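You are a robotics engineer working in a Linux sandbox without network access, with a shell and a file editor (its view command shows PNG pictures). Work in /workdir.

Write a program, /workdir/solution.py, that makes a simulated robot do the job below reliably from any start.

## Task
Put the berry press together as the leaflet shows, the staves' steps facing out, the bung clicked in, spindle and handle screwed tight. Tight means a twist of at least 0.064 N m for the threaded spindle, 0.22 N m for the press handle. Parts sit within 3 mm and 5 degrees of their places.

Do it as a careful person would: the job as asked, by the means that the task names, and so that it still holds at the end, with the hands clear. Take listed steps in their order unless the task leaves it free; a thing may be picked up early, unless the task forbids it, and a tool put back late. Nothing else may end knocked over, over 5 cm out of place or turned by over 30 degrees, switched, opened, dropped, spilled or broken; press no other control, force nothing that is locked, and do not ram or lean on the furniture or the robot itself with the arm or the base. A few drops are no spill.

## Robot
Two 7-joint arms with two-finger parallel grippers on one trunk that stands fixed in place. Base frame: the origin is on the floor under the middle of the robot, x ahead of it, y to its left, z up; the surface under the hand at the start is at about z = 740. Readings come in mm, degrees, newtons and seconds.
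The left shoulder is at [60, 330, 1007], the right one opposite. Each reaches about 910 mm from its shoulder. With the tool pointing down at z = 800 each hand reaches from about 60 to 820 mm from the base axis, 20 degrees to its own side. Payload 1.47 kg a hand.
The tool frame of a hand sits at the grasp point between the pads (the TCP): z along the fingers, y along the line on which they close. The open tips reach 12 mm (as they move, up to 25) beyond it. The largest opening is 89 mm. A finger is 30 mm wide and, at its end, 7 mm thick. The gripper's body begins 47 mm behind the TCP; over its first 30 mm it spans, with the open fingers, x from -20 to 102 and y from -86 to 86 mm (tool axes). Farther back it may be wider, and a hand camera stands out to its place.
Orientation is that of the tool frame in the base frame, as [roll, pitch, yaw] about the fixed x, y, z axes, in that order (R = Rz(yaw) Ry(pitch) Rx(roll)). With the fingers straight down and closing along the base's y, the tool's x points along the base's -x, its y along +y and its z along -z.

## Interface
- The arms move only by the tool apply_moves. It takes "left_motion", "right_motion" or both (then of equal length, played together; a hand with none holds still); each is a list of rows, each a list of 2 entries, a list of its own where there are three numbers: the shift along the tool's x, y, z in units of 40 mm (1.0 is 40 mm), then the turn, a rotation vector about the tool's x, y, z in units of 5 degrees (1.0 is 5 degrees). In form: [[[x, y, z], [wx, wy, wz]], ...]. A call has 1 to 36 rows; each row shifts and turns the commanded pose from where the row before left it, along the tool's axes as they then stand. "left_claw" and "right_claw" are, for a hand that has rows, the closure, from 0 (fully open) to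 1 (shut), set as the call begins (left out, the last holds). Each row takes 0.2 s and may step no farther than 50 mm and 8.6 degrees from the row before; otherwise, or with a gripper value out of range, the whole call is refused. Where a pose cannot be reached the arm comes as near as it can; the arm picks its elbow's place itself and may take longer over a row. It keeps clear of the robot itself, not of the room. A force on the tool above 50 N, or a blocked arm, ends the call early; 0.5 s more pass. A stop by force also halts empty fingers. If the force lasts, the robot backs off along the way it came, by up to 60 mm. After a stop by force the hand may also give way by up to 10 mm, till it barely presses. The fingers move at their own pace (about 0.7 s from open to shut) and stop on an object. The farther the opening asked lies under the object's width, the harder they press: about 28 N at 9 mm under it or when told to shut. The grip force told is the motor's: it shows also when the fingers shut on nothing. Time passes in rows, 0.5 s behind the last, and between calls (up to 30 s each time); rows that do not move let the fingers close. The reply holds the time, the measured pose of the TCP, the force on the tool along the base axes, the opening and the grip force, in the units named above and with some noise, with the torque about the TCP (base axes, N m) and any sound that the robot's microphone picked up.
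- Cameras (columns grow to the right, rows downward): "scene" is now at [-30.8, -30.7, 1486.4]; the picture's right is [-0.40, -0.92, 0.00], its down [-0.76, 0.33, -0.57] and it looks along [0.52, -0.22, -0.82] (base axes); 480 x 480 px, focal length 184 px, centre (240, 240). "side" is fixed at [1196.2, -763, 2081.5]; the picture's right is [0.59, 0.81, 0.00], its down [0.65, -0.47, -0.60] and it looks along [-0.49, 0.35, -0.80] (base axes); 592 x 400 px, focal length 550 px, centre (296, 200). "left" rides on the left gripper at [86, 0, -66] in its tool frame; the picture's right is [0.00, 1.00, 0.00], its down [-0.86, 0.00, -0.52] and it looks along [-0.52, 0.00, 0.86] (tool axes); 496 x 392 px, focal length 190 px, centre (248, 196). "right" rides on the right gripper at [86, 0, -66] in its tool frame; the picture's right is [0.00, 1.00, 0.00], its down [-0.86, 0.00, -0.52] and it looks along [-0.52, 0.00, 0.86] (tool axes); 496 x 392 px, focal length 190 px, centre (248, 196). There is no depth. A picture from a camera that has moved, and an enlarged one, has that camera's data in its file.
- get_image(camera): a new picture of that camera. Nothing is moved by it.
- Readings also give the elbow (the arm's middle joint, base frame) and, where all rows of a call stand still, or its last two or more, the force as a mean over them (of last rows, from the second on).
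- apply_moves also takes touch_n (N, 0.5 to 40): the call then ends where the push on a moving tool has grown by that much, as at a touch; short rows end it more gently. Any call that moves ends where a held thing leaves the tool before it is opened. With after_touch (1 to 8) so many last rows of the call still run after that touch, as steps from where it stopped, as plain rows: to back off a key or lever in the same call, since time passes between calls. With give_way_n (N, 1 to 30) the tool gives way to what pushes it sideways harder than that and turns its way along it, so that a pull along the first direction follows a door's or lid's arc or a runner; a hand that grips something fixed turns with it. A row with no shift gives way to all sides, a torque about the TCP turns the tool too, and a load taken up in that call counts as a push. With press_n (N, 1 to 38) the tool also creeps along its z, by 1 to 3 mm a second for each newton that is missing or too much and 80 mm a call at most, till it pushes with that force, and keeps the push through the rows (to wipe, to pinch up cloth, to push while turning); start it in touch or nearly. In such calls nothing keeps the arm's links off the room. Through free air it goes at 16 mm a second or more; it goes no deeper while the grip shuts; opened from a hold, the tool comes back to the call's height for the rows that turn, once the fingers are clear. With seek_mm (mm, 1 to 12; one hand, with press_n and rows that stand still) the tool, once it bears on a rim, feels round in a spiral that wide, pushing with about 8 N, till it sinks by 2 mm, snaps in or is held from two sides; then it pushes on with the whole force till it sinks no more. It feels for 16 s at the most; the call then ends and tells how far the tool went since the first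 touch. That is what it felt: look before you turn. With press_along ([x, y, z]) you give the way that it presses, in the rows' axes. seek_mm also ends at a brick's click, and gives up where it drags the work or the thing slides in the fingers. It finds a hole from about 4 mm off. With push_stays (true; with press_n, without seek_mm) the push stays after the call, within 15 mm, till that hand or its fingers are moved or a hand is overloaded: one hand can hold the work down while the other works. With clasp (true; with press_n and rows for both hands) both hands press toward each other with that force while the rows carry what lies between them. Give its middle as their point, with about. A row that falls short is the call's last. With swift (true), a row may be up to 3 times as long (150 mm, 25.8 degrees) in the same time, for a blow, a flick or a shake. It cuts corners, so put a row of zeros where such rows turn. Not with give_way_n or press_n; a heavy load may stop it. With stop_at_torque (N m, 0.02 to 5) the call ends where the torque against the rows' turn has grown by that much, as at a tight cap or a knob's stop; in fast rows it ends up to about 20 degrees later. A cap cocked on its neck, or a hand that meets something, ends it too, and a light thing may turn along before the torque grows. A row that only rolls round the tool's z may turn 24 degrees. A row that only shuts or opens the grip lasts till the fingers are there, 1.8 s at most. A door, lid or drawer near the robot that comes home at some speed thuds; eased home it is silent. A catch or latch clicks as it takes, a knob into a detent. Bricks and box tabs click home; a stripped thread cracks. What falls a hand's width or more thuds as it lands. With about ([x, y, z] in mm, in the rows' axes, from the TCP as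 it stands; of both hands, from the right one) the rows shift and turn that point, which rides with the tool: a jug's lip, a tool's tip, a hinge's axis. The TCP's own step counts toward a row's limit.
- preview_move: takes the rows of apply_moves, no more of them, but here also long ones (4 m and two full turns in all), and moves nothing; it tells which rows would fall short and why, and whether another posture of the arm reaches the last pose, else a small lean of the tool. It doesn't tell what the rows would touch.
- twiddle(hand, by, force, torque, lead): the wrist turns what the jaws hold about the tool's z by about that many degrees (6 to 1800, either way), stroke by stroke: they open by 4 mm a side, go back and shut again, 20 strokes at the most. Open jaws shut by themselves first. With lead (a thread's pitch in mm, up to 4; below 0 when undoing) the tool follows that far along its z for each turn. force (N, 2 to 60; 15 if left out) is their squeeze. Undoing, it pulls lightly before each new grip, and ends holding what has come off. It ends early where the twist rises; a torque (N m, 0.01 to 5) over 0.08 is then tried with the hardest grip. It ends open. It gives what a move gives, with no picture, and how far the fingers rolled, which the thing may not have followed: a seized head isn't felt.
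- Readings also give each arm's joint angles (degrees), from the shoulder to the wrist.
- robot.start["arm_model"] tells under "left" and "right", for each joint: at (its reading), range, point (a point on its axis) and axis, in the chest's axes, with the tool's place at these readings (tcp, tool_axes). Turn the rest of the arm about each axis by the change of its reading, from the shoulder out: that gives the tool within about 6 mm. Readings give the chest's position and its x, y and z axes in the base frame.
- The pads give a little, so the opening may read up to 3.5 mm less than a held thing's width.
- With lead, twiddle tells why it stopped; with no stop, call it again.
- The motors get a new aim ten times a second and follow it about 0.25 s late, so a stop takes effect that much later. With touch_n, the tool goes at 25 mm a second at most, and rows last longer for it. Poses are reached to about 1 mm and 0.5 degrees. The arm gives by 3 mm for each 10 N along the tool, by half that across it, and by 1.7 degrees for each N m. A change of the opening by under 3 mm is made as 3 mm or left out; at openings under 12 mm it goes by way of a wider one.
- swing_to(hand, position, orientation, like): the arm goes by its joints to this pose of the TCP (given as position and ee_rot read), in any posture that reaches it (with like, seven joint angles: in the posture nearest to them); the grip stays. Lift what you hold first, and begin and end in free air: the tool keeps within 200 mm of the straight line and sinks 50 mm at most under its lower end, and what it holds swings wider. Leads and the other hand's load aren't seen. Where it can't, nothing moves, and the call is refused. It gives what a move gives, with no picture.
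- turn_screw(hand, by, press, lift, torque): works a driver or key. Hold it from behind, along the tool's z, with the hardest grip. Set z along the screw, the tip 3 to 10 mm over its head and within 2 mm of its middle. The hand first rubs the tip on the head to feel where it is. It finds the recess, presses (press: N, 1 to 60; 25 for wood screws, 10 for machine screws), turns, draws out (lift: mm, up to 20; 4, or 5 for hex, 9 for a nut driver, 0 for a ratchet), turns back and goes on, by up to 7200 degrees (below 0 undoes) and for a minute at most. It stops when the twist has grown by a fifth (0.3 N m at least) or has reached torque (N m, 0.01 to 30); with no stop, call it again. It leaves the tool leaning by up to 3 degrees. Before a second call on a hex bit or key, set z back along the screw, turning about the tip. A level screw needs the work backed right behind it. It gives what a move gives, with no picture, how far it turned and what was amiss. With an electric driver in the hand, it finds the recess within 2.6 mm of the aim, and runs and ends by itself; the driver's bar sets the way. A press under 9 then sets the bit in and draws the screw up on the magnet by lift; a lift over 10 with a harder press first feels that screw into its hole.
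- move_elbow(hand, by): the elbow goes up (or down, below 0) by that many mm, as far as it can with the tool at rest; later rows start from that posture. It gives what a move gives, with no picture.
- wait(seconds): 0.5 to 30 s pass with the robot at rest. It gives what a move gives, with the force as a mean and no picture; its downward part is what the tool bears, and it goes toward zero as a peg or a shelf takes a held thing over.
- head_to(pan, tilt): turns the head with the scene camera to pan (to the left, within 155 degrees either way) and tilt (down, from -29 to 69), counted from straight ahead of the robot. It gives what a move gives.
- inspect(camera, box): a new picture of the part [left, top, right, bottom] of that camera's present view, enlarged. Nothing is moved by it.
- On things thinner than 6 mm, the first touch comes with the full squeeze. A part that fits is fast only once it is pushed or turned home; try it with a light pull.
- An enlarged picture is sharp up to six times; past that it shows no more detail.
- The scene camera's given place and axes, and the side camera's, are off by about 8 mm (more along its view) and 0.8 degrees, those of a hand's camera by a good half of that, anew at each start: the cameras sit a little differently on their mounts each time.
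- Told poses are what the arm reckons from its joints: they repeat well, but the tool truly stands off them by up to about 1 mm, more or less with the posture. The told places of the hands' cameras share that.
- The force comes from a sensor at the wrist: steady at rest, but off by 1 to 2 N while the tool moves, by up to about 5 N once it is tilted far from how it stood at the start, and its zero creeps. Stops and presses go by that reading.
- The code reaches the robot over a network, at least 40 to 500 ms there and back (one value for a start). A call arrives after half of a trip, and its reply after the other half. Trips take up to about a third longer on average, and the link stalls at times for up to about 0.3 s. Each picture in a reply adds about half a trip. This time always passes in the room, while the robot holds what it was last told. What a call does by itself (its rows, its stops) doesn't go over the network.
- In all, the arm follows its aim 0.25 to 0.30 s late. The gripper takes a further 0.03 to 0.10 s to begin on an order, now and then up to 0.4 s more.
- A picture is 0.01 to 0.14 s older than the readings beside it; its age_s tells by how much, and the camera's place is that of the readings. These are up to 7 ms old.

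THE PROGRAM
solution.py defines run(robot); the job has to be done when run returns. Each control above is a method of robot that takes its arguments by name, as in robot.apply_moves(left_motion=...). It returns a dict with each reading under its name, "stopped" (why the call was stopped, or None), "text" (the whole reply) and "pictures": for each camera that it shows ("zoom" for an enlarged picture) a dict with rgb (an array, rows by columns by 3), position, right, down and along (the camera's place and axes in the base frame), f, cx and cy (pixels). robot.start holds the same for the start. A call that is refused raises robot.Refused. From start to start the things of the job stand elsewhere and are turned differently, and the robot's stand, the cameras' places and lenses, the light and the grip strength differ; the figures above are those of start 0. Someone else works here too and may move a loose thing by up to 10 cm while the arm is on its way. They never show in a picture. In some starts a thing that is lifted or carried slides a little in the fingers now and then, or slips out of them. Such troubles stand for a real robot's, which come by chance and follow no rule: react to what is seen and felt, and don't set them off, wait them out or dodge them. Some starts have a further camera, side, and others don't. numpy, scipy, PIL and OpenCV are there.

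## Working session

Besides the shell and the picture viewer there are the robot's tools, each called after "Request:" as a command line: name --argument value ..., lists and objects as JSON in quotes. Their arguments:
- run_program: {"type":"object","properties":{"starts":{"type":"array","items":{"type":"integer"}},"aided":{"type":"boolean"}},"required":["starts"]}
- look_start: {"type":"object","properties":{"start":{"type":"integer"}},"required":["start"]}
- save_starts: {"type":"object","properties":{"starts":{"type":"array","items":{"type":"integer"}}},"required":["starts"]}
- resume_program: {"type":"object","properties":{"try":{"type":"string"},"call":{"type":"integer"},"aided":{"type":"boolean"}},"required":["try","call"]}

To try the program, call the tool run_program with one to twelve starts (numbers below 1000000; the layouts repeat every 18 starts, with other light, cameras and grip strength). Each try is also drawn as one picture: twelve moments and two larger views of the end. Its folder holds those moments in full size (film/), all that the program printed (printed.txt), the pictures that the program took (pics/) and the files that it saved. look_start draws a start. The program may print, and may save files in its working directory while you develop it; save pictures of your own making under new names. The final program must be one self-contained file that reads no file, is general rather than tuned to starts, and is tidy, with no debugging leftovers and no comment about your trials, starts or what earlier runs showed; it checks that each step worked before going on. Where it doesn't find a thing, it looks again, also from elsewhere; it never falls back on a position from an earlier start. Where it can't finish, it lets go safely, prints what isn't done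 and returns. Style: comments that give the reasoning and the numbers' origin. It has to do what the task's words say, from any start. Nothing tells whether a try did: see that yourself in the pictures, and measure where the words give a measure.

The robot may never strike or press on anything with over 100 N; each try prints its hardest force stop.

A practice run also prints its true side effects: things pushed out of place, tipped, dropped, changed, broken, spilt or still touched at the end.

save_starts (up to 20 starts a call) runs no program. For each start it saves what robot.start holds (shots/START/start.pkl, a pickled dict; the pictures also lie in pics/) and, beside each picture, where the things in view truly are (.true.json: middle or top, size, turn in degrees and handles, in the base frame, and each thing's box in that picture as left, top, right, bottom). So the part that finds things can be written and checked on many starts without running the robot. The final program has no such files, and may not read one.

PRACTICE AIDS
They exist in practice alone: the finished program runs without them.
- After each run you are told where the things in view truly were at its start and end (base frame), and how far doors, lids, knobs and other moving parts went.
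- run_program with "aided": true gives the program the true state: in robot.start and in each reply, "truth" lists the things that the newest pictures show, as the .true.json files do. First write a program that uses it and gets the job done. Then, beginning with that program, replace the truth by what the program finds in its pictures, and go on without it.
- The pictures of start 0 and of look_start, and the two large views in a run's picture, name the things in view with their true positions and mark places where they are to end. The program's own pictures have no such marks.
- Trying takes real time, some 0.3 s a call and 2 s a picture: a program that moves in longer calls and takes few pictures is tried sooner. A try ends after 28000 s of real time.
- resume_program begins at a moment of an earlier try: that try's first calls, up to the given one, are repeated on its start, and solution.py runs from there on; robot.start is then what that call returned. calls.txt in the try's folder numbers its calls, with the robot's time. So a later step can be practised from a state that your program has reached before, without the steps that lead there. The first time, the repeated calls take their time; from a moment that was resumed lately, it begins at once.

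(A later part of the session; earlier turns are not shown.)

Request:
run_program --starts '[252,253,254,255,256,257,258,259,260,261,262,263]'

```text
start 252: the program ran to its end; ended at 1765 s after 1061 calls; force stops 0; side effects: none; picture: runs/049_start252/film.png
truly, at the start (base frame, mm): oak stave middle [495.0, 138.0, 798.0], turned 180.0 degrees; oak stave middle [495.0, 84.0, 798.0], turned 180.0 degrees; oak stave middle [495.0, 30.0, 798.0], turned 180.0 degrees; oak stave middle [495.0, -24.0, 798.0], turned 180.0 degrees; oak stave middle [495.0, -78.0, 798.0], turned 180.0 degrees; oak stave middle [545.0, 138.0, 798.0], turned 180.0 degrees; oak stave middle [545.0, 84.0, 798.0], turned 180.0 degrees; oak stave middle [545.0, 30.0, 798.0], turned 180.0 degrees; oak stave middle [545.0, -24.0, 798.0], turned 180.0 degrees; oak stave middle [545.0, -78.0, 798.0], turned 180.0 degrees; steel hoop middle [601.0, -513.0, 748.0], turned 4.0 degrees; pressing plate middle [309.0, -425.0, 757.0], turned -85.0 degrees; spacer block middle [388.0, -16.0, 757.0], turned -5.0 degrees; spacer block middle [669.0, 149.0, 757.0], turned 147.0 degrees; iron pressure washer middle [401.0, -401.0, 745.0], turned 76.0 degrees; threaded spindle middle [385.0, -549.0, 801.0], turned -76.0 degrees
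truly, at the end (base frame, mm): oak stave middle [424.0, -207.0, 812.0], turned 126.0 degrees; oak stave middle [506.0, -234.0, 812.0], turned 18.0 degrees; oak stave middle [486.0, -293.0, 812.0], turned -55.0 degrees; oak stave middle [423.0, -293.0, 812.0], turned -126.0 degrees; oak stave middle [404.0, -266.0, 812.0], turned -162.0 degrees; oak stave middle [404.0, -233.0, 812.0], turned 162.0 degrees; oak stave middle [455.0, -197.0, 812.0], turned 90.0 degrees; oak stave middle [486.0, -207.0, 812.0], turned 54.0 degrees; oak stave middle [506.0, -267.0, 812.0], turned -18.0 degrees; oak stave middle [455.0, -304.0, 812.0], turned -90.0 degrees; steel hoop middle [455.0, -249.0, 848.0], turned 91.0 degrees; pressing plate middle [455.0, -251.0, 777.0], turned 90.0 degrees; spacer block middle [455.0, -251.0, 811.0], turned 0.0 degrees; spacer block middle [454.0, -250.0, 845.0], turned 92.0 degrees; iron pressure washer middle [455.0, -251.0, 867.0], turned 159.0 degrees; threaded spindle middle [455.0, -250.0, 838.0], turned 35.0 degrees
Setback in fitting stave 1: stave 1 would not enter its seat.
The press is together.
cpu 102.602615894

start 253: the program ran to its end; ended at 1693 s after 904 calls; force stops 0; side effects: none; picture: runs/049_start253/film.png
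truly, at the start (base frame, mm): oak stave middle [391.0, 158.0, 798.0], turned 174.0 degrees; oak stave middle [384.0, 104.0, 798.0], turned 174.0 degrees; oak stave middle [378.0, 51.0, 798.0], turned 174.0 degrees; oak stave middle [372.0, -3.0, 798.0], turned 174.0 degrees; oak stave middle [366.0, -57.0, 798.0], turned 174.0 degrees; oak stave middle [440.0, 152.0, 798.0], turned 174.0 degrees; oak stave middle [434.0, 99.0, 798.0], turned 174.0 degrees; oak stave middle [428.0, 45.0, 798.0], turned 174.0 degrees; oak stave middle [422.0, -9.0, 798.0], turned 174.0 degrees; oak stave middle [416.0, -62.0, 798.0], turned 174.0 degrees; steel hoop middle [467.0, -511.0, 748.0], turned 6.0 degrees; pressing plate middle [293.0, -537.0, 757.0], turned 146.0 degrees; spacer block middle [633.0, 118.0, 757.0], turned 19.0 degrees; spacer block middle [268.0, 7.0, 757.0], turned -117.0 degrees; iron pressure washer middle [467.0, -638.0, 745.0], turned 105.0 degrees; threaded spindle middle [379.0, -649.0, 801.0], turned -87.0 degrees
truly, at the end (base frame, mm): oak stave middle [423.0, -207.0, 812.0], turned 126.0 degrees; oak stave middle [486.0, -207.0, 812.0], turned 54.0 degrees; oak stave middle [506.0, -267.0, 812.0], turned -18.0 degrees; oak stave middle [455.0, -304.0, 812.0], turned -90.0 degrees; oak stave middle [404.0, -267.0, 812.0], turned -162.0 degrees; oak stave middle [404.0, -234.0, 812.0], turned 162.0 degrees; oak stave middle [455.0, -196.0, 812.0], turned 90.0 degrees; oak stave middle [506.0, -234.0, 812.0], turned 18.0 degrees; oak stave middle [487.0, -294.0, 812.0], turned -54.0 degrees; oak stave middle [424.0, -294.0, 812.0], turned -126.0 degrees; steel hoop middle [455.0, -250.0, 848.0], turned 90.0 degrees; pressing plate middle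 [456.0, -251.0, 777.0], turned -91.0 degrees; spacer block middle [456.0, -251.0, 845.0], turned 91.0 degrees; spacer block middle [456.0, -249.0, 811.0], turned 179.0 degrees; iron pressure washer middle [454.0, -250.0, 867.0], turned -132.0 degrees; threaded spindle middle [455.0, -250.0, 838.0], turned 30.0 degrees
Setback in fitting the handle: the fingers did not get the handle.
The press is together.
cpu 111.608542734

start 254: the program ran to its end; ended at 1672 s after 922 calls; force stops 0; side effects: none; picture: runs/049_start254/film.png
truly, at the start (base frame, mm): oak stave middle [556.0, 119.0, 798.0], turned -165.0 degrees; oak stave middle [569.0, 67.0, 798.0], turned -165.0 degrees; oak stave middle [583.0, 14.0, 798.0], turned -165.0 degrees; oak stave middle [597.0, -38.0, 798.0], turned -165.0 degrees; oak stave middle [610.0, -90.0, 798.0], turned -165.0 degrees; oak stave middle [604.0, 132.0, 798.0], turned -165.0 degrees; oak stave middle [618.0, 79.0, 798.0], turned -165.0 degrees; oak stave middle [631.0, 27.0, 798.0], turned -165.0 degrees; oak stave middle [645.0, -25.0, 798.0], turned -165.0 degrees; oak stave middle [659.0, -77.0, 798.0], turned -165.0 degrees; steel hoop middle [629.0, -480.0, 748.0], turned -87.0 degrees; pressing plate middle [455.0, -448.0, 757.0], turned 157.0 degrees; spacer block middle [456.0, -28.0, 757.0], turned 29.0 degrees; spacer block middle [616.0, 260.0, 757.0], turned 154.0 degrees; iron pressure washer middle [400.0, -567.0, 745.0], turned -132.0 degrees; threaded spindle middle [547.0, -679.0, 801.0], turned -55.0 degrees
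truly, at the end (base frame, mm): oak stave middle [587.0, -207.0, 812.0], turned 54.0 degrees; oak stave middle [586.0, -294.0, 812.0], turned -55.0 degrees; oak stave middle [555.0, -304.0, 812.0], turned -90.0 degrees; oak stave middle [523.0, -293.0, 812.0], turned -126.0 degrees; oak stave middle [504.0, -267.0, 812.0], turned -162.0 degrees; oak stave middle [504.0, -234.0, 812.0], turned 162.0 degrees; oak stave middle [523.0, -207.0, 812.0], turned 126.0 degrees; oak stave middle [555.0, -196.0, 812.0], turned 89.0 degrees; oak stave middle [605.0, -233.0, 812.0], turned 18.0 degrees; oak stave middle [605.0, -267.0, 812.0], turned -18.0 degrees; steel hoop middle [555.0, -250.0, 849.0], turned 89.0 degrees; pressing plate middle [554.0, -250.0, 777.0], turned -90.0 degrees; spacer block middle [554.0, -251.0, 811.0], turned 0.0 degrees; spacer block middle [555.0, -251.0, 845.0], turned -89.0 degrees; iron pressure washer middle [555.0, -250.0, 867.0], turned -12.0 degrees; threaded spindle middle [555.0, -250.0, 838.0], turned 62.0 degrees
The press is together.
cpu 89.298415995

start 255: the program ran to its end; ended at 1895 s after 898 calls; force stops 0; side effects: none; picture: runs/049_start255/film.png
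truly, at the start (base frame, mm): oak stave middle [544.0, 147.0, 798.0], turned 175.0 degrees; oak stave middle [540.0, 93.0, 798.0], turned 175.0 degrees; oak stave middle [535.0, 39.0, 798.0], turned 175.0 degrees; oak stave middle [531.0, -15.0, 798.0], turned 175.0 degrees; oak stave middle [526.0, -69.0, 798.0], turned 175.0 degrees; oak stave middle [594.0, 143.0, 798.0], turned 175.0 degrees; oak stave middle [590.0, 89.0, 798.0], turned 175.0 degrees; oak stave middle [585.0, 35.0, 798.0], turned 175.0 degrees; oak stave middle [581.0, -19.0, 798.0], turned 175.0 degrees; oak stave middle [576.0, -73.0, 798.0], turned 175.0 degrees; steel hoop middle [561.0, -489.0, 748.0], turned 19.0 degrees; pressing plate middle [324.0, -375.0, 757.0], turned -23.0 degrees; spacer block middle [316.0, 1.0, 757.0], turned 70.0 degrees; spacer block middle [453.0, 82.0, 757.0], turned 124.0 degrees; iron pressure washer middle [331.0, -526.0, 745.0], turned 168.0 degrees; threaded spindle middle [477.0, -685.0, 801.0], turned -108.0 degrees
truly, at the end (base frame, mm): oak stave middle [473.0, -207.0, 812.0], turned 126.0 degrees; oak stave middle [536.0, -207.0, 812.0], turned 54.0 degrees; oak stave middle [537.0, -293.0, 812.0], turned -54.0 degrees; oak stave middle [473.0, -293.0, 812.0], turned -126.0 degrees; oak stave middle [454.0, -266.0, 812.0], turned -162.0 degrees; oak stave middle [454.0, -233.0, 812.0], turned 163.0 degrees; oak stave middle [505.0, -197.0, 812.0], turned 91.0 degrees; oak stave middle [556.0, -233.0, 812.0], turned 18.0 degrees; oak stave middle [555.0, -267.0, 812.0], turned -18.0 degrees; oak stave middle [505.0, -304.0, 812.0], turned -90.0 degrees; steel hoop middle [505.0, -251.0, 849.0], turned 90.0 degrees; pressing plate middle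 [505.0, -251.0, 777.0], turned 90.0 degrees; spacer block middle [504.0, -249.0, 811.0], turned 0.0 degrees; spacer block middle [505.0, -250.0, 845.0], turned 91.0 degrees; iron pressure washer middle [505.0, -251.0, 867.0], turned -67.0 degrees; threaded spindle middle [505.0, -250.0, 838.0], turned 6.0 degrees
The press is together.
cpu 88.905677418

start 256: the program ran to its end; ended at 1797 s after 1106 calls; force stops 0; side effects: none; picture: runs/049_start256/film.png
truly, at the start (base frame, mm): oak stave middle [544.0, 269.0, 798.0], turned -166.0 degrees; oak stave middle [558.0, 217.0, 798.0], turned -166.0 degrees; oak stave middle [571.0, 164.0, 798.0], turned -166.0 degrees; oak stave middle [585.0, 112.0, 798.0], turned -166.0 degrees; oak stave middle [598.0, 60.0, 798.0], turned -166.0 degrees; oak stave middle [592.0, 281.0, 798.0], turned -166.0 degrees; oak stave middle [606.0, 229.0, 798.0], turned -166.0 degrees; oak stave middle [619.0, 177.0, 798.0], turned -166.0 degrees; oak stave middle [633.0, 125.0, 798.0], turned -166.0 degrees; oak stave middle [646.0, 72.0, 798.0], turned -166.0 degrees; steel hoop middle [560.0, -394.0, 748.0], turned -93.0 degrees; pressing plate middle [413.0, -328.0, 757.0], turned 118.0 degrees; spacer block middle [367.0, 59.0, 757.0], turned -175.0 degrees; spacer block middle [647.0, -110.0, 757.0], turned -76.0 degrees; iron pressure washer middle [338.0, -471.0, 745.0], turned -5.0 degrees; threaded spindle middle [430.0, -530.0, 801.0], turned -92.0 degrees
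truly, at the end (base frame, mm): oak stave middle [505.0, -97.0, 812.0], turned 91.0 degrees; oak stave middle [556.0, -133.0, 812.0], turned 18.0 degrees; oak stave middle [505.0, -204.0, 812.0], turned -90.0 degrees; oak stave middle [474.0, -193.0, 812.0], turned -126.0 degrees; oak stave middle [454.0, -167.0, 812.0], turned -162.0 degrees; oak stave middle [454.0, -133.0, 812.0], turned 162.0 degrees; oak stave middle [474.0, -106.0, 812.0], turned 126.0 degrees; oak stave middle [537.0, -107.0, 812.0], turned 54.0 degrees; oak stave middle [556.0, -167.0, 812.0], turned -18.0 degrees; oak stave middle [536.0, -193.0, 812.0], turned -54.0 degrees; steel hoop middle [506.0, -150.0, 849.0], turned 91.0 degrees; pressing plate middle [505.0, -150.0, 777.0], turned -90.0 degrees; spacer block middle [506.0, -150.0, 811.0], turned 180.0 degrees; spacer block middle [506.0, -150.0, 845.0], turned -88.0 degrees; iron pressure washer middle [505.0, -150.0, 867.0], turned 112.0 degrees; threaded spindle middle [505.0, -150.0, 838.0], turned 29.0 degrees
Setback in fitting the bung: the right hand met something on its way down.
The press is together.
cpu 92.898825398

start 257: the program ran to its end; ended at 1700 s after 1000 calls; force stops 0; side effects: none; picture: runs/049_start257/film.png
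truly, at the start (base frame, mm): oak stave middle [545.0, 120.0, 798.0], turned 179.0 degrees; oak stave middle [543.0, 66.0, 798.0], turned 179.0 degrees; oak stave middle [542.0, 12.0, 798.0], turned 179.0 degrees; oak stave middle [541.0, -42.0, 798.0], turned 179.0 degrees; oak stave middle [539.0, -96.0, 798.0], turned 179.0 degrees; oak stave middle [595.0, 119.0, 798.0], turned 179.0 degrees; oak stave middle [593.0, 65.0, 798.0], turned 179.0 degrees; oak stave middle [592.0, 11.0, 798.0], turned 179.0 degrees; oak stave middle [591.0, -43.0, 798.0], turned 179.0 degrees; oak stave middle [589.0, -97.0, 798.0], turned 179.0 degrees; steel hoop middle [564.0, -525.0, 748.0], turned -89.0 degrees; pressing plate middle [402.0, -513.0, 757.0], turned 8.0 degrees; spacer block middle [709.0, 49.0, 757.0], turned -152.0 degrees; spacer block middle [460.0, -86.0, 757.0], turned 116.0 degrees; iron pressure washer middle [310.0, -525.0, 745.0], turned -44.0 degrees; threaded spindle middle [488.0, -712.0, 801.0], turned -59.0 degrees
truly, at the end (base frame, mm): oak stave middle [506.0, -247.0, 813.0], turned 90.0 degrees; oak stave middle [556.0, -283.0, 812.0], turned 18.0 degrees; oak stave middle [536.0, -343.0, 812.0], turned -54.0 degrees; oak stave middle [473.0, -344.0, 812.0], turned -126.0 degrees; oak stave middle [454.0, -316.0, 812.0], turned -162.0 degrees; oak stave middle [454.0, -283.0, 812.0], turned 162.0 degrees; oak stave middle [474.0, -256.0, 812.0], turned 126.0 degrees; oak stave middle [537.0, -257.0, 812.0], turned 54.0 degrees; oak stave middle [556.0, -316.0, 812.0], turned -18.0 degrees; oak stave middle [505.0, -354.0, 812.0], turned -90.0 degrees; steel hoop middle [505.0, -300.0, 849.0], turned 90.0 degrees; pressing plate middle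 [505.0, -301.0, 777.0], turned 90.0 degrees; spacer block middle [506.0, -301.0, 845.0], turned -89.0 degrees; spacer block middle [504.0, -299.0, 811.0], turned 0.0 degrees; iron pressure washer middle [506.0, -300.0, 867.0], turned 123.0 degrees; threaded spindle middle [505.0, -300.0, 838.0], turned 58.0 degrees
t the tool's z of: [140.0, -290.0]
chest position: [0.1, -0.0, 1007.0]
chest axes: [[1.0, 0.0, 0.0], [0.0, 1.0, 0.0], [0.0, 0.0, 1.0]]
head pan, tilt: [-22.3, 62.6]
stopped in row 4 (right hand): the held thing left the tool; the commanded pose is now the measured one
Setback in fitting the hoop: the hoop has slipped out of the fingers.
chest position: [0.2, -0.0, 1007.0]
chest axes: [[1.0, 0.0, 0.0], [0.0, 1.0, 0.0], [0.0, 0.0, 1.0]]
head pan, tilt: [-22.3, 62.6]
heard: thud
stopped in row 10 (right hand): the held thing left the tool; the commanded pose is now the measured one
Setback in fitting the washer: the washer has slipped out of the fingers.
The press is together.
cpu 93.023331033

start 258: the program ran to its end; ended at 1982 s after 1182 calls; force stops 0; side effects: none; picture: runs/049_start258/film.png
truly, at the start (base frame, mm): oak stave middle [598.0, 285.0, 798.0], turned -170.0 degrees; oak stave middle [607.0, 232.0, 798.0], turned -170.0 degrees; oak stave middle [616.0, 179.0, 798.0], turned -170.0 degrees; oak stave middle [625.0, 125.0, 798.0], turned -170.0 degrees; oak stave middle [634.0, 72.0, 798.0], turned -170.0 degrees; oak stave middle [647.0, 294.0, 798.0], turned -170.0 degrees; oak stave middle [656.0, 240.0, 798.0], turned -170.0 degrees; oak stave middle [665.0, 187.0, 798.0], turned -170.0 degrees; oak stave middle [674.0, 134.0, 798.0], turned -170.0 degrees; oak stave middle [683.0, 81.0, 798.0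], turned -170.0 degrees; steel hoop middle [721.0, -418.0, 748.0], turned 97.0 degrees; pressing plate middle [519.0, -338.0, 757.0], turned -169.0 degrees; spacer block middle [440.0, -250.0, 757.0], turned -177.0 degrees; spacer block middle [489.0, 224.0, 757.0], turned -19.0 degrees; iron pressure washer middle [430.0, -460.0, 745.0], turned -164.0 degrees; threaded spindle middle [650.0, -574.0, 801.0], turned -79.0 degrees
truly, at the end (base frame, mm): oak stave middle [605.0, -97.0, 812.0], turned 90.0 degrees; oak stave middle [656.0, -134.0, 812.0], turned 18.0 degrees; oak stave middle [637.0, -193.0, 812.0], turned -54.0 degrees; oak stave middle [573.0, -194.0, 812.0], turned -126.0 degrees; oak stave middle [554.0, -167.0, 812.0], turned -162.0 degrees; oak stave middle [554.0, -133.0, 812.0], turned 162.0 degrees; oak stave middle [574.0, -107.0, 812.0], turned 126.0 degrees; oak stave middle [637.0, -107.0, 812.0], turned 54.0 degrees; oak stave middle [656.0, -167.0, 812.0], turned -18.0 degrees; oak stave middle [605.0, -203.0, 812.0], turned -89.0 degrees; steel hoop middle [605.0, -149.0, 848.0], turned -90.0 degrees; pressing plate middle [606.0, -150.0, 777.0], turned -91.0 degrees; spacer block middle [604.0, -151.0, 811.0], turned -180.0 degrees; spacer block middle [605.0, -150.0, 845.0], turned 91.0 degrees; iron pressure washer middle [606.0, -150.0, 867.0], turned -54.0 degrees; threaded spindle middle [605.0, -150.0, 838.0], turned 28.0 degrees
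Setback in fitting the bung: the bung lies otherwise than it seemed.
The press is together.
cpu 103.31102159

start 259: the program ran to its end; ended at 1832 s after 1060 calls; force stops 0; side effects: none; picture: runs/049_start259/film.png
truly, at the start (base frame, mm): oak stave middle [596.0, 221.0, 798.0], turned -179.0 degrees; oak stave middle [597.0, 167.0, 798.0], turned -179.0 degrees; oak stave middle [597.0, 113.0, 798.0], turned -179.0 degrees; oak stave middle [598.0, 59.0, 798.0], turned -179.0 degrees; oak stave middle [599.0, 5.0, 798.0], turned -179.0 degrees; oak stave middle [646.0, 222.0, 798.0], turned -179.0 degrees; oak stave middle [647.0, 168.0, 798.0], turned -179.0 degrees; oak stave middle [647.0, 114.0, 798.0], turned -179.0 degrees; oak stave middle [648.0, 60.0, 798.0], turned -179.0 degrees; oak stave middle [649.0, 6.0, 798.0], turned -179.0 degrees; steel hoop middle [541.0, -346.0, 748.0], turned 1.0 degrees; pressing plate middle [389.0, -315.0, 757.0], turned -174.0 degrees; spacer block middle [362.0, 160.0, 757.0], turned -73.0 degrees; spacer block middle [371.0, 44.0, 757.0], turned 148.0 degrees; iron pressure washer middle [357.0, -536.0, 745.0], turned -2.0 degrees; threaded spindle middle [492.0, -466.0, 801.0], turned -65.0 degrees
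truly, at the end (base frame, mm): oak stave middle [505.0, -96.0, 812.0], turned 90.0 degrees; oak stave middle [556.0, -133.0, 812.0], turned 19.0 degrees; oak stave middle [537.0, -193.0, 812.0], turned -54.0 degrees; oak stave middle [474.0, -193.0, 812.0], turned -126.0 degrees; oak stave middle [454.0, -167.0, 812.0], turned -162.0 degrees; oak stave middle [454.0, -133.0, 812.0], turned 162.0 degrees; oak stave middle [474.0, -106.0, 812.0], turned 126.0 degrees; oak stave middle [536.0, -107.0, 812.0], turned 54.0 degrees; oak stave middle [556.0, -167.0, 812.0], turned -18.0 degrees; oak stave middle [505.0, -203.0, 812.0], turned -90.0 degrees; steel hoop middle [505.0, -150.0, 848.0], turned 91.0 degrees; pressing plate middle [505.0, -150.0, 777.0], turned -90.0 degrees; spacer block middle [506.0, -149.0, 845.0], turned -89.0 degrees; spacer block middle [506.0, -149.0, 811.0], turned 180.0 degrees; iron pressure washer middle [506.0, -150.0, 867.0], turned 112.0 degrees; threaded spindle middle [505.0, -150.0, 838.0], turned 41.0 degrees
Setback in fitting the bung: the left arm fell short of its aim.
Setback in fitting the bung: the bung lies otherwise than it seemed.
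chest position: [0.1, 0.1, 1007.3]
chest axes: [[1.0, 0.0, 0.0], [0.0, 1.0, 0.0], [0.0, 0.0, 1.0]]
head pan, tilt: [-12.4, 57.8]
heard: thud
stopped in row 6 (left hand): the held thing left the tool; the commanded pose is now the measured one
Setback in fitting stave 5: the stave has slipped out of the fingers.
Setback in fitting the handle: the fingers did not get the handle.
The press is together.
cpu 140.60493909

start 260: the program ran to its end; ended at 1916 s after 1058 calls; force stops 0; side effects: none; picture: runs/049_start260/film.png
truly, at the start (base frame, mm): oak stave middle [498.0, 204.0, 798.0], turned -165.0 degrees; oak stave middle [512.0, 152.0, 798.0], turned -165.0 degrees; oak stave middle [525.0, 100.0, 798.0], turned -165.0 degrees; oak stave middle [539.0, 47.0, 798.0], turned -165.0 degrees; oak stave middle [553.0, -5.0, 798.0], turned -165.0 degrees; oak stave middle [547.0, 217.0, 798.0], turned -165.0 degrees; oak stave middle [560.0, 165.0, 798.0], turned -165.0 degrees; oak stave middle [574.0, 112.0, 798.0], turned -165.0 degrees; oak stave middle [587.0, 60.0, 798.0], turned -165.0 degrees; oak stave middle [601.0, 8.0, 798.0], turned -165.0 degrees; steel hoop middle [652.0, -446.0, 748.0], turned -22.0 degrees; pressing plate middle [321.0, -495.0, 757.0], turned 104.0 degrees; spacer block middle [333.0, -4.0, 757.0], turned -158.0 degrees; spacer block middle [662.0, 110.0, 757.0], turned -88.0 degrees; iron pressure washer middle [656.0, -246.0, 745.0], turned 172.0 degrees; threaded spindle middle [453.0, -561.0, 801.0], turned -110.0 degrees
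truly, at the end (base frame, mm): oak stave middle [505.0, -146.0, 812.0], turned 90.0 degrees; oak stave middle [556.0, -183.0, 812.0], turned 18.0 degrees; oak stave middle [505.0, -254.0, 812.0], turned -90.0 degrees; oak stave middle [473.0, -243.0, 812.0], turned -126.0 degrees; oak stave middle [454.0, -217.0, 812.0], turned -162.0 degrees; oak stave middle [454.0, -183.0, 812.0], turned 162.0 degrees; oak stave middle [473.0, -157.0, 812.0], turned 126.0 degrees; oak stave middle [537.0, -157.0, 812.0], turned 54.0 degrees; oak stave middle [556.0, -217.0, 812.0], turned -18.0 degrees; oak stave middle [537.0, -243.0, 812.0], turned -54.0 degrees; steel hoop middle [505.0, -201.0, 849.0], turned 90.0 degrees; pressing plate middle [505.0, -200.0, 777.0], turned -90.0 degrees; spacer block middle [505.0, -201.0, 811.0], turned 180.0 degrees; spacer block middle [505.0, -201.0, 845.0], turned 91.0 degrees; iron pressure washer middle [506.0, -200.0, 867.0], turned -158.0 degrees; threaded spindle middle [505.0, -200.0, 838.0], turned 9.0 degrees
The press is together.
cpu 109.282279333

start 261: the program ran to its end; ended at 2063 s after 1088 calls; force stops 0; side effects: none; picture: runs/049_start261/film.png
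truly, at the start (base frame, mm): oak stave middle [594.0, 253.0, 798.0], turned -170.0 degrees; oak stave middle [603.0, 200.0, 798.0], turned -170.0 degrees; oak stave middle [612.0, 147.0, 798.0], turned -170.0 degrees; oak stave middle [621.0, 93.0, 798.0], turned -170.0 degrees; oak stave middle [631.0, 40.0, 798.0], turned -170.0 degrees; oak stave middle [643.0, 261.0, 798.0], turned -170.0 degrees; oak stave middle [652.0, 208.0, 798.0], turned -170.0 degrees; oak stave middle [661.0, 155.0, 798.0], turned -170.0 degrees; oak stave middle [671.0, 102.0, 798.0], turned -170.0 degrees; oak stave middle [680.0, 49.0, 798.0], turned -170.0 degrees; steel hoop middle [643.0, -350.0, 748.0], turned -10.0 degrees; pressing plate middle [654.0, -533.0, 757.0], turned 95.0 degrees; spacer block middle [513.0, 262.0, 757.0], turned -71.0 degrees; spacer block middle [512.0, 80.0, 757.0], turned -54.0 degrees; iron pressure washer middle [426.0, -529.0, 745.0], turned 129.0 degrees; threaded spindle middle [534.0, -497.0, 801.0], turned -114.0 degrees
truly, at the end (base frame, mm): oak stave middle [555.0, -97.0, 812.0], turned 91.0 degrees; oak stave middle [606.0, -133.0, 812.0], turned 18.0 degrees; oak stave middle [586.0, -194.0, 812.0], turned -54.0 degrees; oak stave middle [524.0, -194.0, 812.0], turned -126.0 degrees; oak stave middle [504.0, -167.0, 812.0], turned -162.0 degrees; oak stave middle [504.0, -134.0, 812.0], turned 162.0 degrees; oak stave middle [524.0, -107.0, 812.0], turned 126.0 degrees; oak stave middle [586.0, -107.0, 812.0], turned 54.0 degrees; oak stave middle [606.0, -167.0, 812.0], turned -18.0 degrees; oak stave middle [555.0, -204.0, 812.0], turned -90.0 degrees; steel hoop middle [556.0, -150.0, 848.0], turned 90.0 degrees; pressing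 plate middle [555.0, -150.0, 777.0], turned -90.0 degrees; spacer block middle [556.0, -151.0, 845.0], turned 92.0 degrees; spacer block middle [555.0, -151.0, 811.0], turned -179.0 degrees; iron pressure washer middle [556.0, -151.0, 867.0], turned -112.0 degrees; threaded spindle middle [555.0, -150.0, 838.0], turned -4.0 degrees
Setback in fitting the bung: the bung lies otherwise than it seemed.
The press is together.
cpu 107.613285216

start 262: the program ran to its end; ended at 1822 s after 984 calls; force stops 0; side effects: none; picture: runs/049_start262/film.png
truly, at the start (base frame, mm): oak stave middle [499.0, 87.0, 798.0], turned -170.0 degrees; oak stave middle [508.0, 34.0, 798.0], turned -170.0 degrees; oak stave middle [518.0, -19.0, 798.0], turned -170.0 degrees; oak stave middle [528.0, -72.0, 798.0], turned -170.0 degrees; oak stave middle [538.0, -125.0, 798.0], turned -170.0 degrees; oak stave middle [548.0, 96.0, 798.0], turned -170.0 degrees; oak stave middle [558.0, 43.0, 798.0], turned -170.0 degrees; oak stave middle [567.0, -10.0, 798.0], turned -170.0 degrees; oak stave middle [577.0, -63.0, 798.0], turned -170.0 degrees; oak stave middle [587.0, -116.0, 798.0], turned -170.0 degrees; steel hoop middle [522.0, -540.0, 748.0], turned -90.0 degrees; pressing plate middle [344.0, -553.0, 757.0], turned 157.0 degrees; spacer block middle [283.0, -49.0, 757.0], turned 23.0 degrees; spacer block middle [422.0, -30.0, 757.0], turned 108.0 degrees; iron pressure washer middle [617.0, -692.0, 745.0], turned -78.0 degrees; threaded spindle middle [351.0, -717.0, 801.0], turned -104.0 degrees
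truly, at the end (base frame, mm): oak stave middle [455.0, -248.0, 813.0], turned 90.0 degrees; oak stave middle [505.0, -316.0, 812.0], turned -18.0 degrees; oak stave middle [455.0, -354.0, 812.0], turned -90.0 degrees; oak stave middle [424.0, -344.0, 812.0], turned -126.0 degrees; oak stave middle [404.0, -317.0, 812.0], turned -162.0 degrees; oak stave middle [404.0, -284.0, 812.0], turned 162.0 degrees; oak stave middle [423.0, -257.0, 812.0], turned 125.0 degrees; oak stave middle [486.0, -257.0, 812.0], turned 54.0 degrees; oak stave middle [506.0, -284.0, 812.0], turned 19.0 degrees; oak stave middle [486.0, -343.0, 812.0], turned -54.0 degrees; steel hoop middle [455.0, -301.0, 849.0], turned 90.0 degrees; pressing plate middle [455.0, -300.0, 777.0], turned -90.0 degrees; spacer block middle [455.0, -301.0, 811.0], turned -1.0 degrees; spacer block middle [455.0, -301.0, 845.0], turned 91.0 degrees; iron pressure washer middle [456.0, -300.0, 867.0], turned 50.0 degrees; threaded spindle middle [455.0, -300.0, 838.0], turned 21.0 degrees
6.9]
chest axes: [[1.0, 0.0, 0.0], [0.0, 1.0, 0.0], [0.0, 0.0, 1.0]]
stopped in row 1 (right hand): the held thing left the tool; the commanded pose is now the measured one
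Setback in fitting the plate: the plate has slipped out of the fingers.
Setback in fitting the hoop: the fingers did not get the hoop.
right joints allow a turn about the tool's z of: [190.0, -190.0]
chest position: [-0.1, -0.2, 1006.9]
chest axes: [[1.0, -0.0001, 0.0], [0.0001, 1.0, 0.0], [0.0, 0.0, 1.0]]
stopped in row 4 (right hand): the held thing left the tool; the commanded pose is now the measured one
Setback in fitting the washer: the washer has slipped out of the fingers.
The press is together.
cpu 156.873845869

start 263: the program ran to its end; ended at 1896 s after 948 calls; force stops 0; side effects: none; picture: runs/049_start263/film.png
truly, at the start (base frame, mm): oak stave middle [513.0, 198.0, 798.0], turned 169.0 degrees; oak stave middle [503.0, 145.0, 798.0], turned 169.0 degrees; oak stave middle [492.0, 92.0, 798.0], turned 169.0 degrees; oak stave middle [482.0, 39.0, 798.0], turned 169.0 degrees; oak stave middle [471.0, -14.0, 798.0], turned 169.0 degrees; oak stave middle [562.0, 188.0, 798.0], turned 169.0 degrees; oak stave middle [552.0, 135.0, 798.0], turned 169.0 degrees; oak stave middle [541.0, 82.0, 798.0], turned 169.0 degrees; oak stave middle [531.0, 29.0, 798.0], turned 169.0 degrees; oak stave middle [521.0, -24.0, 798.0], turned 169.0 degrees; steel hoop middle [542.0, -548.0, 748.0], turned 94.0 degrees; pressing plate middle [377.0, -391.0, 757.0], turned -83.0 degrees; spacer block middle [321.0, 72.0, 757.0], turned 71.0 degrees; spacer block middle [493.0, 288.0, 757.0], turned 115.0 degrees; iron pressure washer middle [279.0, -382.0, 745.0], turned -40.0 degrees; threaded spindle middle [329.0, -555.0, 801.0], turned -90.0 degrees
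truly, at the end (base frame, mm): oak stave middle [424.0, -157.0, 812.0], turned 125.0 degrees; oak stave middle [486.0, -157.0, 812.0], turned 54.0 degrees; oak stave middle [506.0, -217.0, 812.0], turned -18.0 degrees; oak stave middle [455.0, -254.0, 812.0], turned -90.0 degrees; oak stave middle [404.0, -217.0, 812.0], turned -162.0 degrees; oak stave middle [404.0, -184.0, 812.0], turned 162.0 degrees; oak stave middle [455.0, -147.0, 812.0], turned 90.0 degrees; oak stave middle [506.0, -184.0, 812.0], turned 18.0 degrees; oak stave middle [486.0, -244.0, 812.0], turned -55.0 degrees; oak stave middle [423.0, -244.0, 812.0], turned -126.0 degrees; steel hoop middle [456.0, -200.0, 848.0], turned -90.0 degrees; pressing plate middle [455.0, -201.0, 777.0], turned 90.0 degrees; spacer block middle [454.0, -201.0, 811.0], turned 0.0 degrees; spacer block middle [456.0, -200.0, 845.0], turned 91.0 degrees; iron pressure washer middle [455.0, -200.0, 867.0], turned 68.0 degrees; threaded spindle middle [455.0, -200.0, 838.0], turned -44.0 degrees
The press is together.
cpu 107.667822698
```

```bash
cd /workdir; for d in runs/049*; do echo "$(basename $d) | $(grep eased $d/log.txt | tail -1 | sed 's/.*eased//') | tops: $(grep '\] top' $d/log.txt | awk '{printf "%s ", $3}') | tight: $(grep -c 'torque asked' $d/log.txt)"; done; grep -h "twiddle" runs/049_start252/log.txt | cut -c1-260
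```

```text
049_start252 |  [ 372.9 -251.3  821.6] [-0.2  0.   0.2] ['snap'] | tops: -0.1 0.1 -0.2 0.5 0.6 -0.1 0.1 -0.6 -0.1  | tight: 2
049_start253 |  [ 371.4 -250.6  821.3] [ 1.  -0.2  3.1] ['snap'] | tops: -0.5 -0.5 0.6 -0.0 1.0 -0.5 -1.0 0.1 -0.3  | tight: 2
049_start254 |  [ 470.5 -250.7  820.9] [-0.8 -0.2  3.1] ['snap'] | tops: -0.8 -0.8 0.4 0.7 -0.4 -0.7 -1.1 0.1 -0.8  | tight: 2
049_start255 |  [ 421.9 -251.4  821.6] [-0.1  0.1  0.5] ['snap'] | tops: -0.5 -0.1 -0.8 1.1 0.5 -1.1 -0.3 0.0 0.0  | tight: 2
049_start256 |  [ 421.8 -149.4  821.6] [-0.1  0.1  0.5] ['snap'] | tops: -0.1 -0.1 0.1 0.2 -0.0 -0.4 -0.6 0.4 -0.6  | tight: 2
049_start257 |  [ 421.9 -300.5  821.8] [-0.5  0.4  2.9] ['snap'] | tops: -0.5 0.0 -0.1 0.4 -0.2 0.0 -0.6 -0.9 0.0  | tight: 2
049_start258 |  [ 523.1 -148.5  821.8] [0.8 0.6 2.8] ['snap'] | tops: 0.1 0.3 0.9 0.2 0.7 0.4 -0.6 0.7 0.2  | tight: 2
049_start259 |  [ 422.6 -149.5  821.5] [-0.8 -0.3  2.9] ['snap'] | tops: -0.2 -0.1 -0.8 0.1 0.5 0.1 -0.9 -0.6 -0.6  | tight: 2
049_start260 |  [ 422.5 -199.8  821.6] [0.2 0.3 0.8] ['snap'] | tops: -0.4 -0.2 -0.1 -1.0 0.5 -0.1 -0.1 -0.3 0.1  | tight: 2
049_start261 |  [ 472.4 -149.7  821.6] [0.7 0.1 0.4] ['snap'] | tops: -0.4 -0.4 0.3 0.3 -0.2 -0.3 -0.6 0.0 -0.0  | tight: 2
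049_start262 |  [ 372.  -300.3  821.7] [-0.7 -0.9  3.2] ['snap'] | tops: 0.0 -0.0 -0.3 -0.3 -0.1 0.0 -0.3 0.9 -0.3  | tight: 2
049_start263 |  [ 372.5 -201.2  821.6] [-0.5 -0.1  0.5] ['snap'] | tops: -0.2 0.3 0.2 1.0 -0.4 -0.2 0.4 -0.5 -0.3  | tight: 2
    [41] twiddle [ 455.2 -250.2  899. ] ['fingers rolled: 720.0', 'strokes: 5']
    [41] twiddle [ 455.5 -249.9  895. ] ['fingers rolled: 720.0', 'strokes: 5']
    [41] twiddle [ 455.6 -250.   893.8] ['fingers rolled: 523.0', 'strokes: 6', 'stopped: the twist at the wrist rose to the torque asked for']
    [136] twiddle [ 455.2 -250.4  931.2] ['fingers rolled: 720.0', 'strokes: 5']
    [136] twiddle [ 455.5 -250.1  922.9] ['fingers rolled: 720.0', 'strokes: 5']
    [136] twiddle [ 455.2 -250.1  920.7] ['fingers rolled: 154.0', 'strokes: 3', 'stopped: the twist at the wrist rose to the torque asked for']
```

```bash
cd /workdir; python3 - <<'E'
from PIL import Image
import glob
ims=[]
for d in sorted(glob.glob('runs/049*')):
    f=sorted(glob.glob(d+'/film/*.png'))[-1]
    im=Image.open(f).convert('RGB'); ims.append(im); 
print(ims[0].size)
w,h=ims[0].size
M=Image.new('RGB',(4*400,3*400))
for k,im in enumerate(ims):
    c=im.crop((int(w*.12),int(h*.25),int(w*.62),int(h*.75))).resize((400,400),Image.LANCZOS)
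    M.paste(c,(k%4*400,k//4*400))
M.save('/tmp/ends.png')
E
```

```text
(640, 400)
```

View /tmp/ends.png

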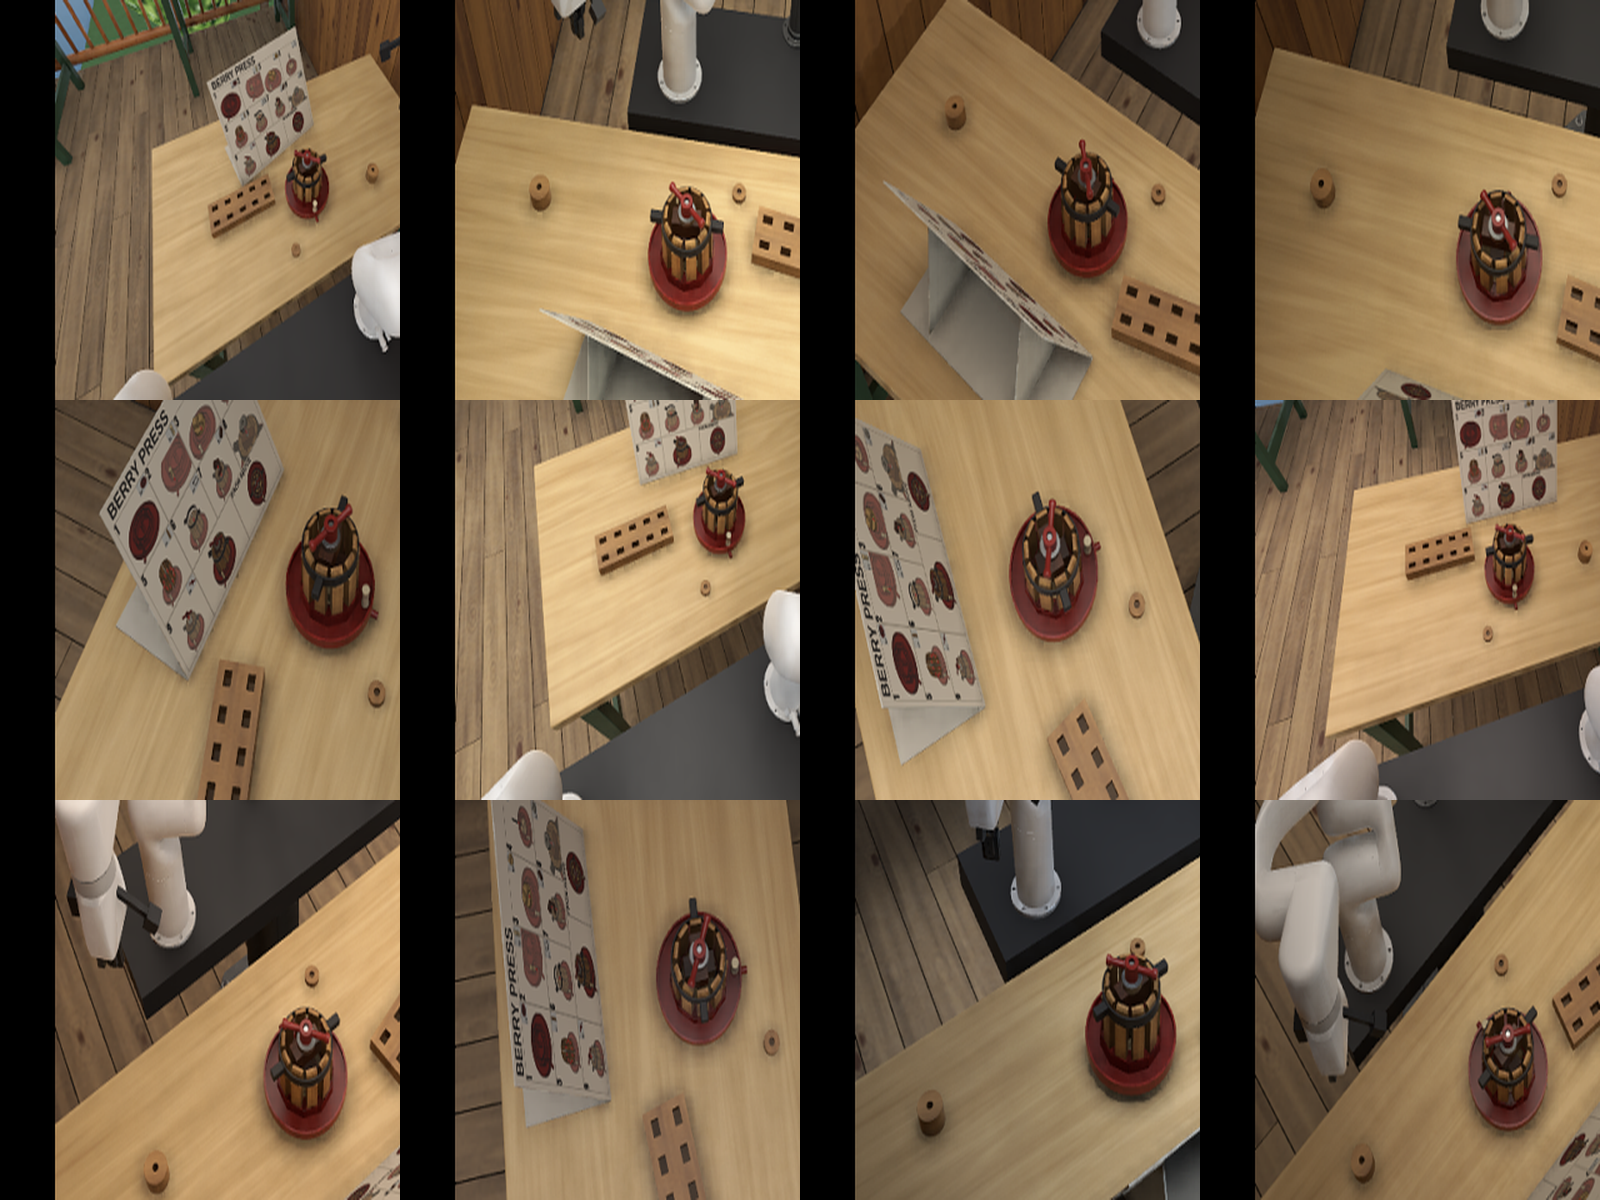

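```bash
cd /workdir; ./final.sh; grep -n -i -E "trial|practice|earlier run|debug|todo|start [0-9]|starts\b|pickle|trace|truth" solution.py; sed -n 1,45p solution.py; grep -n "print(" solution.py
```

```text
2416 lines []
849:class Trace:
898:def vote(traces, frame, spread):
905:    for trace in traces:
906:        _, points, rates = trace.profiles(STILL, 1)
911:        clarity = trace.clarity(trace.profiles(STILL, reach)[0]).astype(np.float32)
926:def matches(trace, motion, reach):
928:    contrast, points, rates = trace.profiles(motion, reach)
935:    return found, trace.clarity(peaks[best]), points, rates
948:    def traces():
949:        return [t for t in (Trace(p, group, others) for p in pictures) if len(t.points) > 8]
955:    found, left = traces(), spread if search else None
959:        found = traces()
967:        for trace in found:
968:            offset, weight, points, rate = matches(trace, motion, reach)
972:                                    -twist_rates(points, rate, trace.picture.camera)]))
994:        trace = Trace(picture, group, others)
995:        if len(trace.points):
996:            offset, weight, _, rates = matches(trace, STILL, 4)
1593:    # Tightening the handle can drag this one along by up to 4 degrees, so it starts 1.5 back.
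"""Put the berry press together.

Every part has a small CAD-like model. The hand cameras find the parts by matching the
models' edges, a planner picks grips that are within reach and clear of the neighbours, and
each part is set in by touch. The right hand assembles. The left hand only passes on what
the right cannot reach, by way of a free spot on the table.

Lengths are in mm, angles in degrees, forces in N. A pose is a 4 x 4 matrix.
"""
import copy
import re
from collections import namedtuple
from itertools import product

import cv2
import numpy as np
from numpy.lib.stride_tricks import sliding_window_view
from scipy.spatial import ConvexHull, cKDTree
from scipy.spatial.transform import Rotation

TABLE = 740.0                       # height of the table top, from the task


class Setback(Exception):
    """A step did not work; looking again and retrying may cure it."""


class Awkward(Setback):
    """The hand cannot do it from this stance; it takes a new plan, but no new look."""


class Impasse(Exception):
    """The job cannot go on."""


# ------------------------------------------------------------------------------ geometry

def shift(x=0.0, y=0.0, z=0.0):
    pose = np.eye(4)
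    pose[:3, 3] = x, y, z
    return pose


def turn(x=0.0, y=0.0, z=0.0):
    """The pose turned by the rotation vector (x, y, z)."""
2367:                print(f'Setback in {aim}: {why}.')
2401:                print(f'The {arm.side} hand could not be put away: {why}.')
2411:        print('The press is together.')
2413:        print(f'Giving up: {why}. Not done: {", ".join(seat.name for seat in to_do)}.')
```

```bash
cd /workdir; grep -B9 -A12 "met something" runs/049_start256/log.txt | cut -c1-150; echo; grep -B3 -A8 "would not enter" runs/049_start252/log.txt | cut -c1-130; echo; for s in 253 259 262; do grep -B4 -A2 "did not get" runs/049_start$s/log.txt | grep "pick\|find\|gripped" | cut -c1-110; done
```

```text
    [17] find bung stand [0.0, 0.82] [354.49 -34.88 745.35] [0. 0. 1.] [ 0.99 -0.11  0.  ]
    [17] lookalike bung [0.55, 0.58]
    [17] find bung [0.0, 0.57] [289.47  35.01 748.55] [-0.95 -0.31 -0.  ] [-0. -0.  1.]
    [17] ===== the bung 46.8
    [17] pick bung [289.47  35.01 748.55] right grip 5 cost 2.21 10.72 [436.3   13.84 783.52] yaw [ 16.85 -52.35   0.  ] 137.72
    [18] sight 0.71 [-0.56  0.36  0.  ] 5.07
    [18] lookalike bung [0.71, 0.57]
    [18] touch [ -0.77   0.06 134.55] [-0.2  0.3  0.1]
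    [18] touch [ -0.67   0.06 137.95] [-0.3  0.3  0.1]
Setback in fitting the bung: the right hand met something on its way down.
    [30] pick bung [289.58  34.48 748.55] left grip 5 cost 2.4 10.93 [456.3  138.16 783.52] yaw [ 22.82 -50.04   0.  ] 260.53
    [30] swung [-30.2, -32.1, -5.1, 126.7, -2.7, 85.2, -84.1] None
    [32] view 0.81 [ 503.83 -147.56  731.38]
    [33] view 0.83 [ 499.71 -151.19  733.96]
    [34] view 0.81 [ 505.   -145.35  733.62]
    [35] view 0.8 [ 507.83 -148.72  731.85]
    [36] view 0.8 [ 510.93 -149.66  734.37]
    [36] mount [ 505.2  -149.53  740.  ] [ 4.55  0.56 -8.09] [ 0.37 -0.46  0.2 ]
    [36] mount [ 505.2  -149.53  740.  ] [ 4.58  0.6  -8.1 ] [ 0.38 -0.46  0.2 ]
    [37] sight 0.7 [ 0.54 -1.17  0.  ] 1.68
    [37] lookalike bung [0.7, 0.49]
    [37] gripped 15.8 [-0.5  0.3  0. ] [0.71 0.31]

    [47] insert [ 0.9 -2.7] 21.16 [0.  0.  0.2] [ 1.32 -2.4 ]
    [47] insert [ 2.3 -1.6] 20.96 [-0.1  0.   0.7] [ 2.62 -1.9 ]
    [47] pushed 20.96 [ 0.1 -0.1 -0.2]
Setback in fitting stave 1: stave 1 would not enter its seat.
    [59] deliver seat 1.91 [-0.51 -0.37 -0.  ] 277.52
    [60] held 0.79 [-0.   -0.5   0.91] [ 0. -0.  0.] [0.79, 0.78, 0.56, 0.76, 0.72]
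    [61] press 0.88 [ 455.67 -250.34  740.  ] -0.04
    [62] press 0.89 [ 455.59 -250.43  740.  ] -0.02
    [62] insert [0. 0.] 0.05 [-0.1 -0.1  0.6] [ 0.02 -0.28]
    [63] seated stave 0.8 2.86 0.69 [-0.43 -0.13 -0.58]
    [63] ===== stave 2 754.2
    [63] pick stave [495.77 -24.61 798.3 ] right grip 89 cost 2.59 1.75 direct yaw [0. 0. 0.] 55.23

    [116] pick handle [ 286.87 -319.68  753.  ] right grip 0 cost 4.32 0.32 direct yaw [-0.  0.  0.] 260.32
    [117] gripped 0.0 [-0.4  0.1 -0.2] [0.78 0.51]
    [129] find handle [0.0, 0.8] [ 249.26 -383.88  753.  ] [0. 0. 1.] [0.04 1.   0.  ]
    [129] pick handle [ 249.26 -383.88  753.  ] right grip 2 cost 7.62 11.39 [ 361.12 -458.93  774.36] yaw [14
    [143] pick handle [297.01  34.6  753.  ] right grip 0 cost 0.18 0.34 direct yaw [-0. -0. -0.] 215.21
    [144] gripped 0.0 [-0.5 -0.4 -0.3] [0.48 0.39]
    [156] find handle [0.0, 0.79] [338.1 103.5 753. ] [0. 0. 1.] [-0.15  0.99  0.  ]
    [156] pick handle [338.1 103.5 753. ] right grip 0 cost 0.21 0.34 direct yaw [-0. -0. -0.] 221.35
    [120] pick hoop [ 521.52 -541.08  748.45] right grip 0 cost 0.37 2.22 direct yaw [0. 0. 0.] 106.25
    [121] gripped 0.0 [ 0.8  0.3 -0.3] [0.56 0.28]
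    [133] find hoop [0.0, 0.7] [ 508.36 -599.56  748.45] [0. 0. 1.] [-0.  1.  0.]
    [133] pick hoop [ 508.36 -599.56  748.45] right grip 0 cost 0.33 2.22 direct yaw [0. 0. 0.] 113.3
```

```bash
cd /workdir; cp solution.py dev/final_050.py; md5sum solution.py
```

```text
fba9353e5b4fc08f144a4e11ec86789b  solution.py
```

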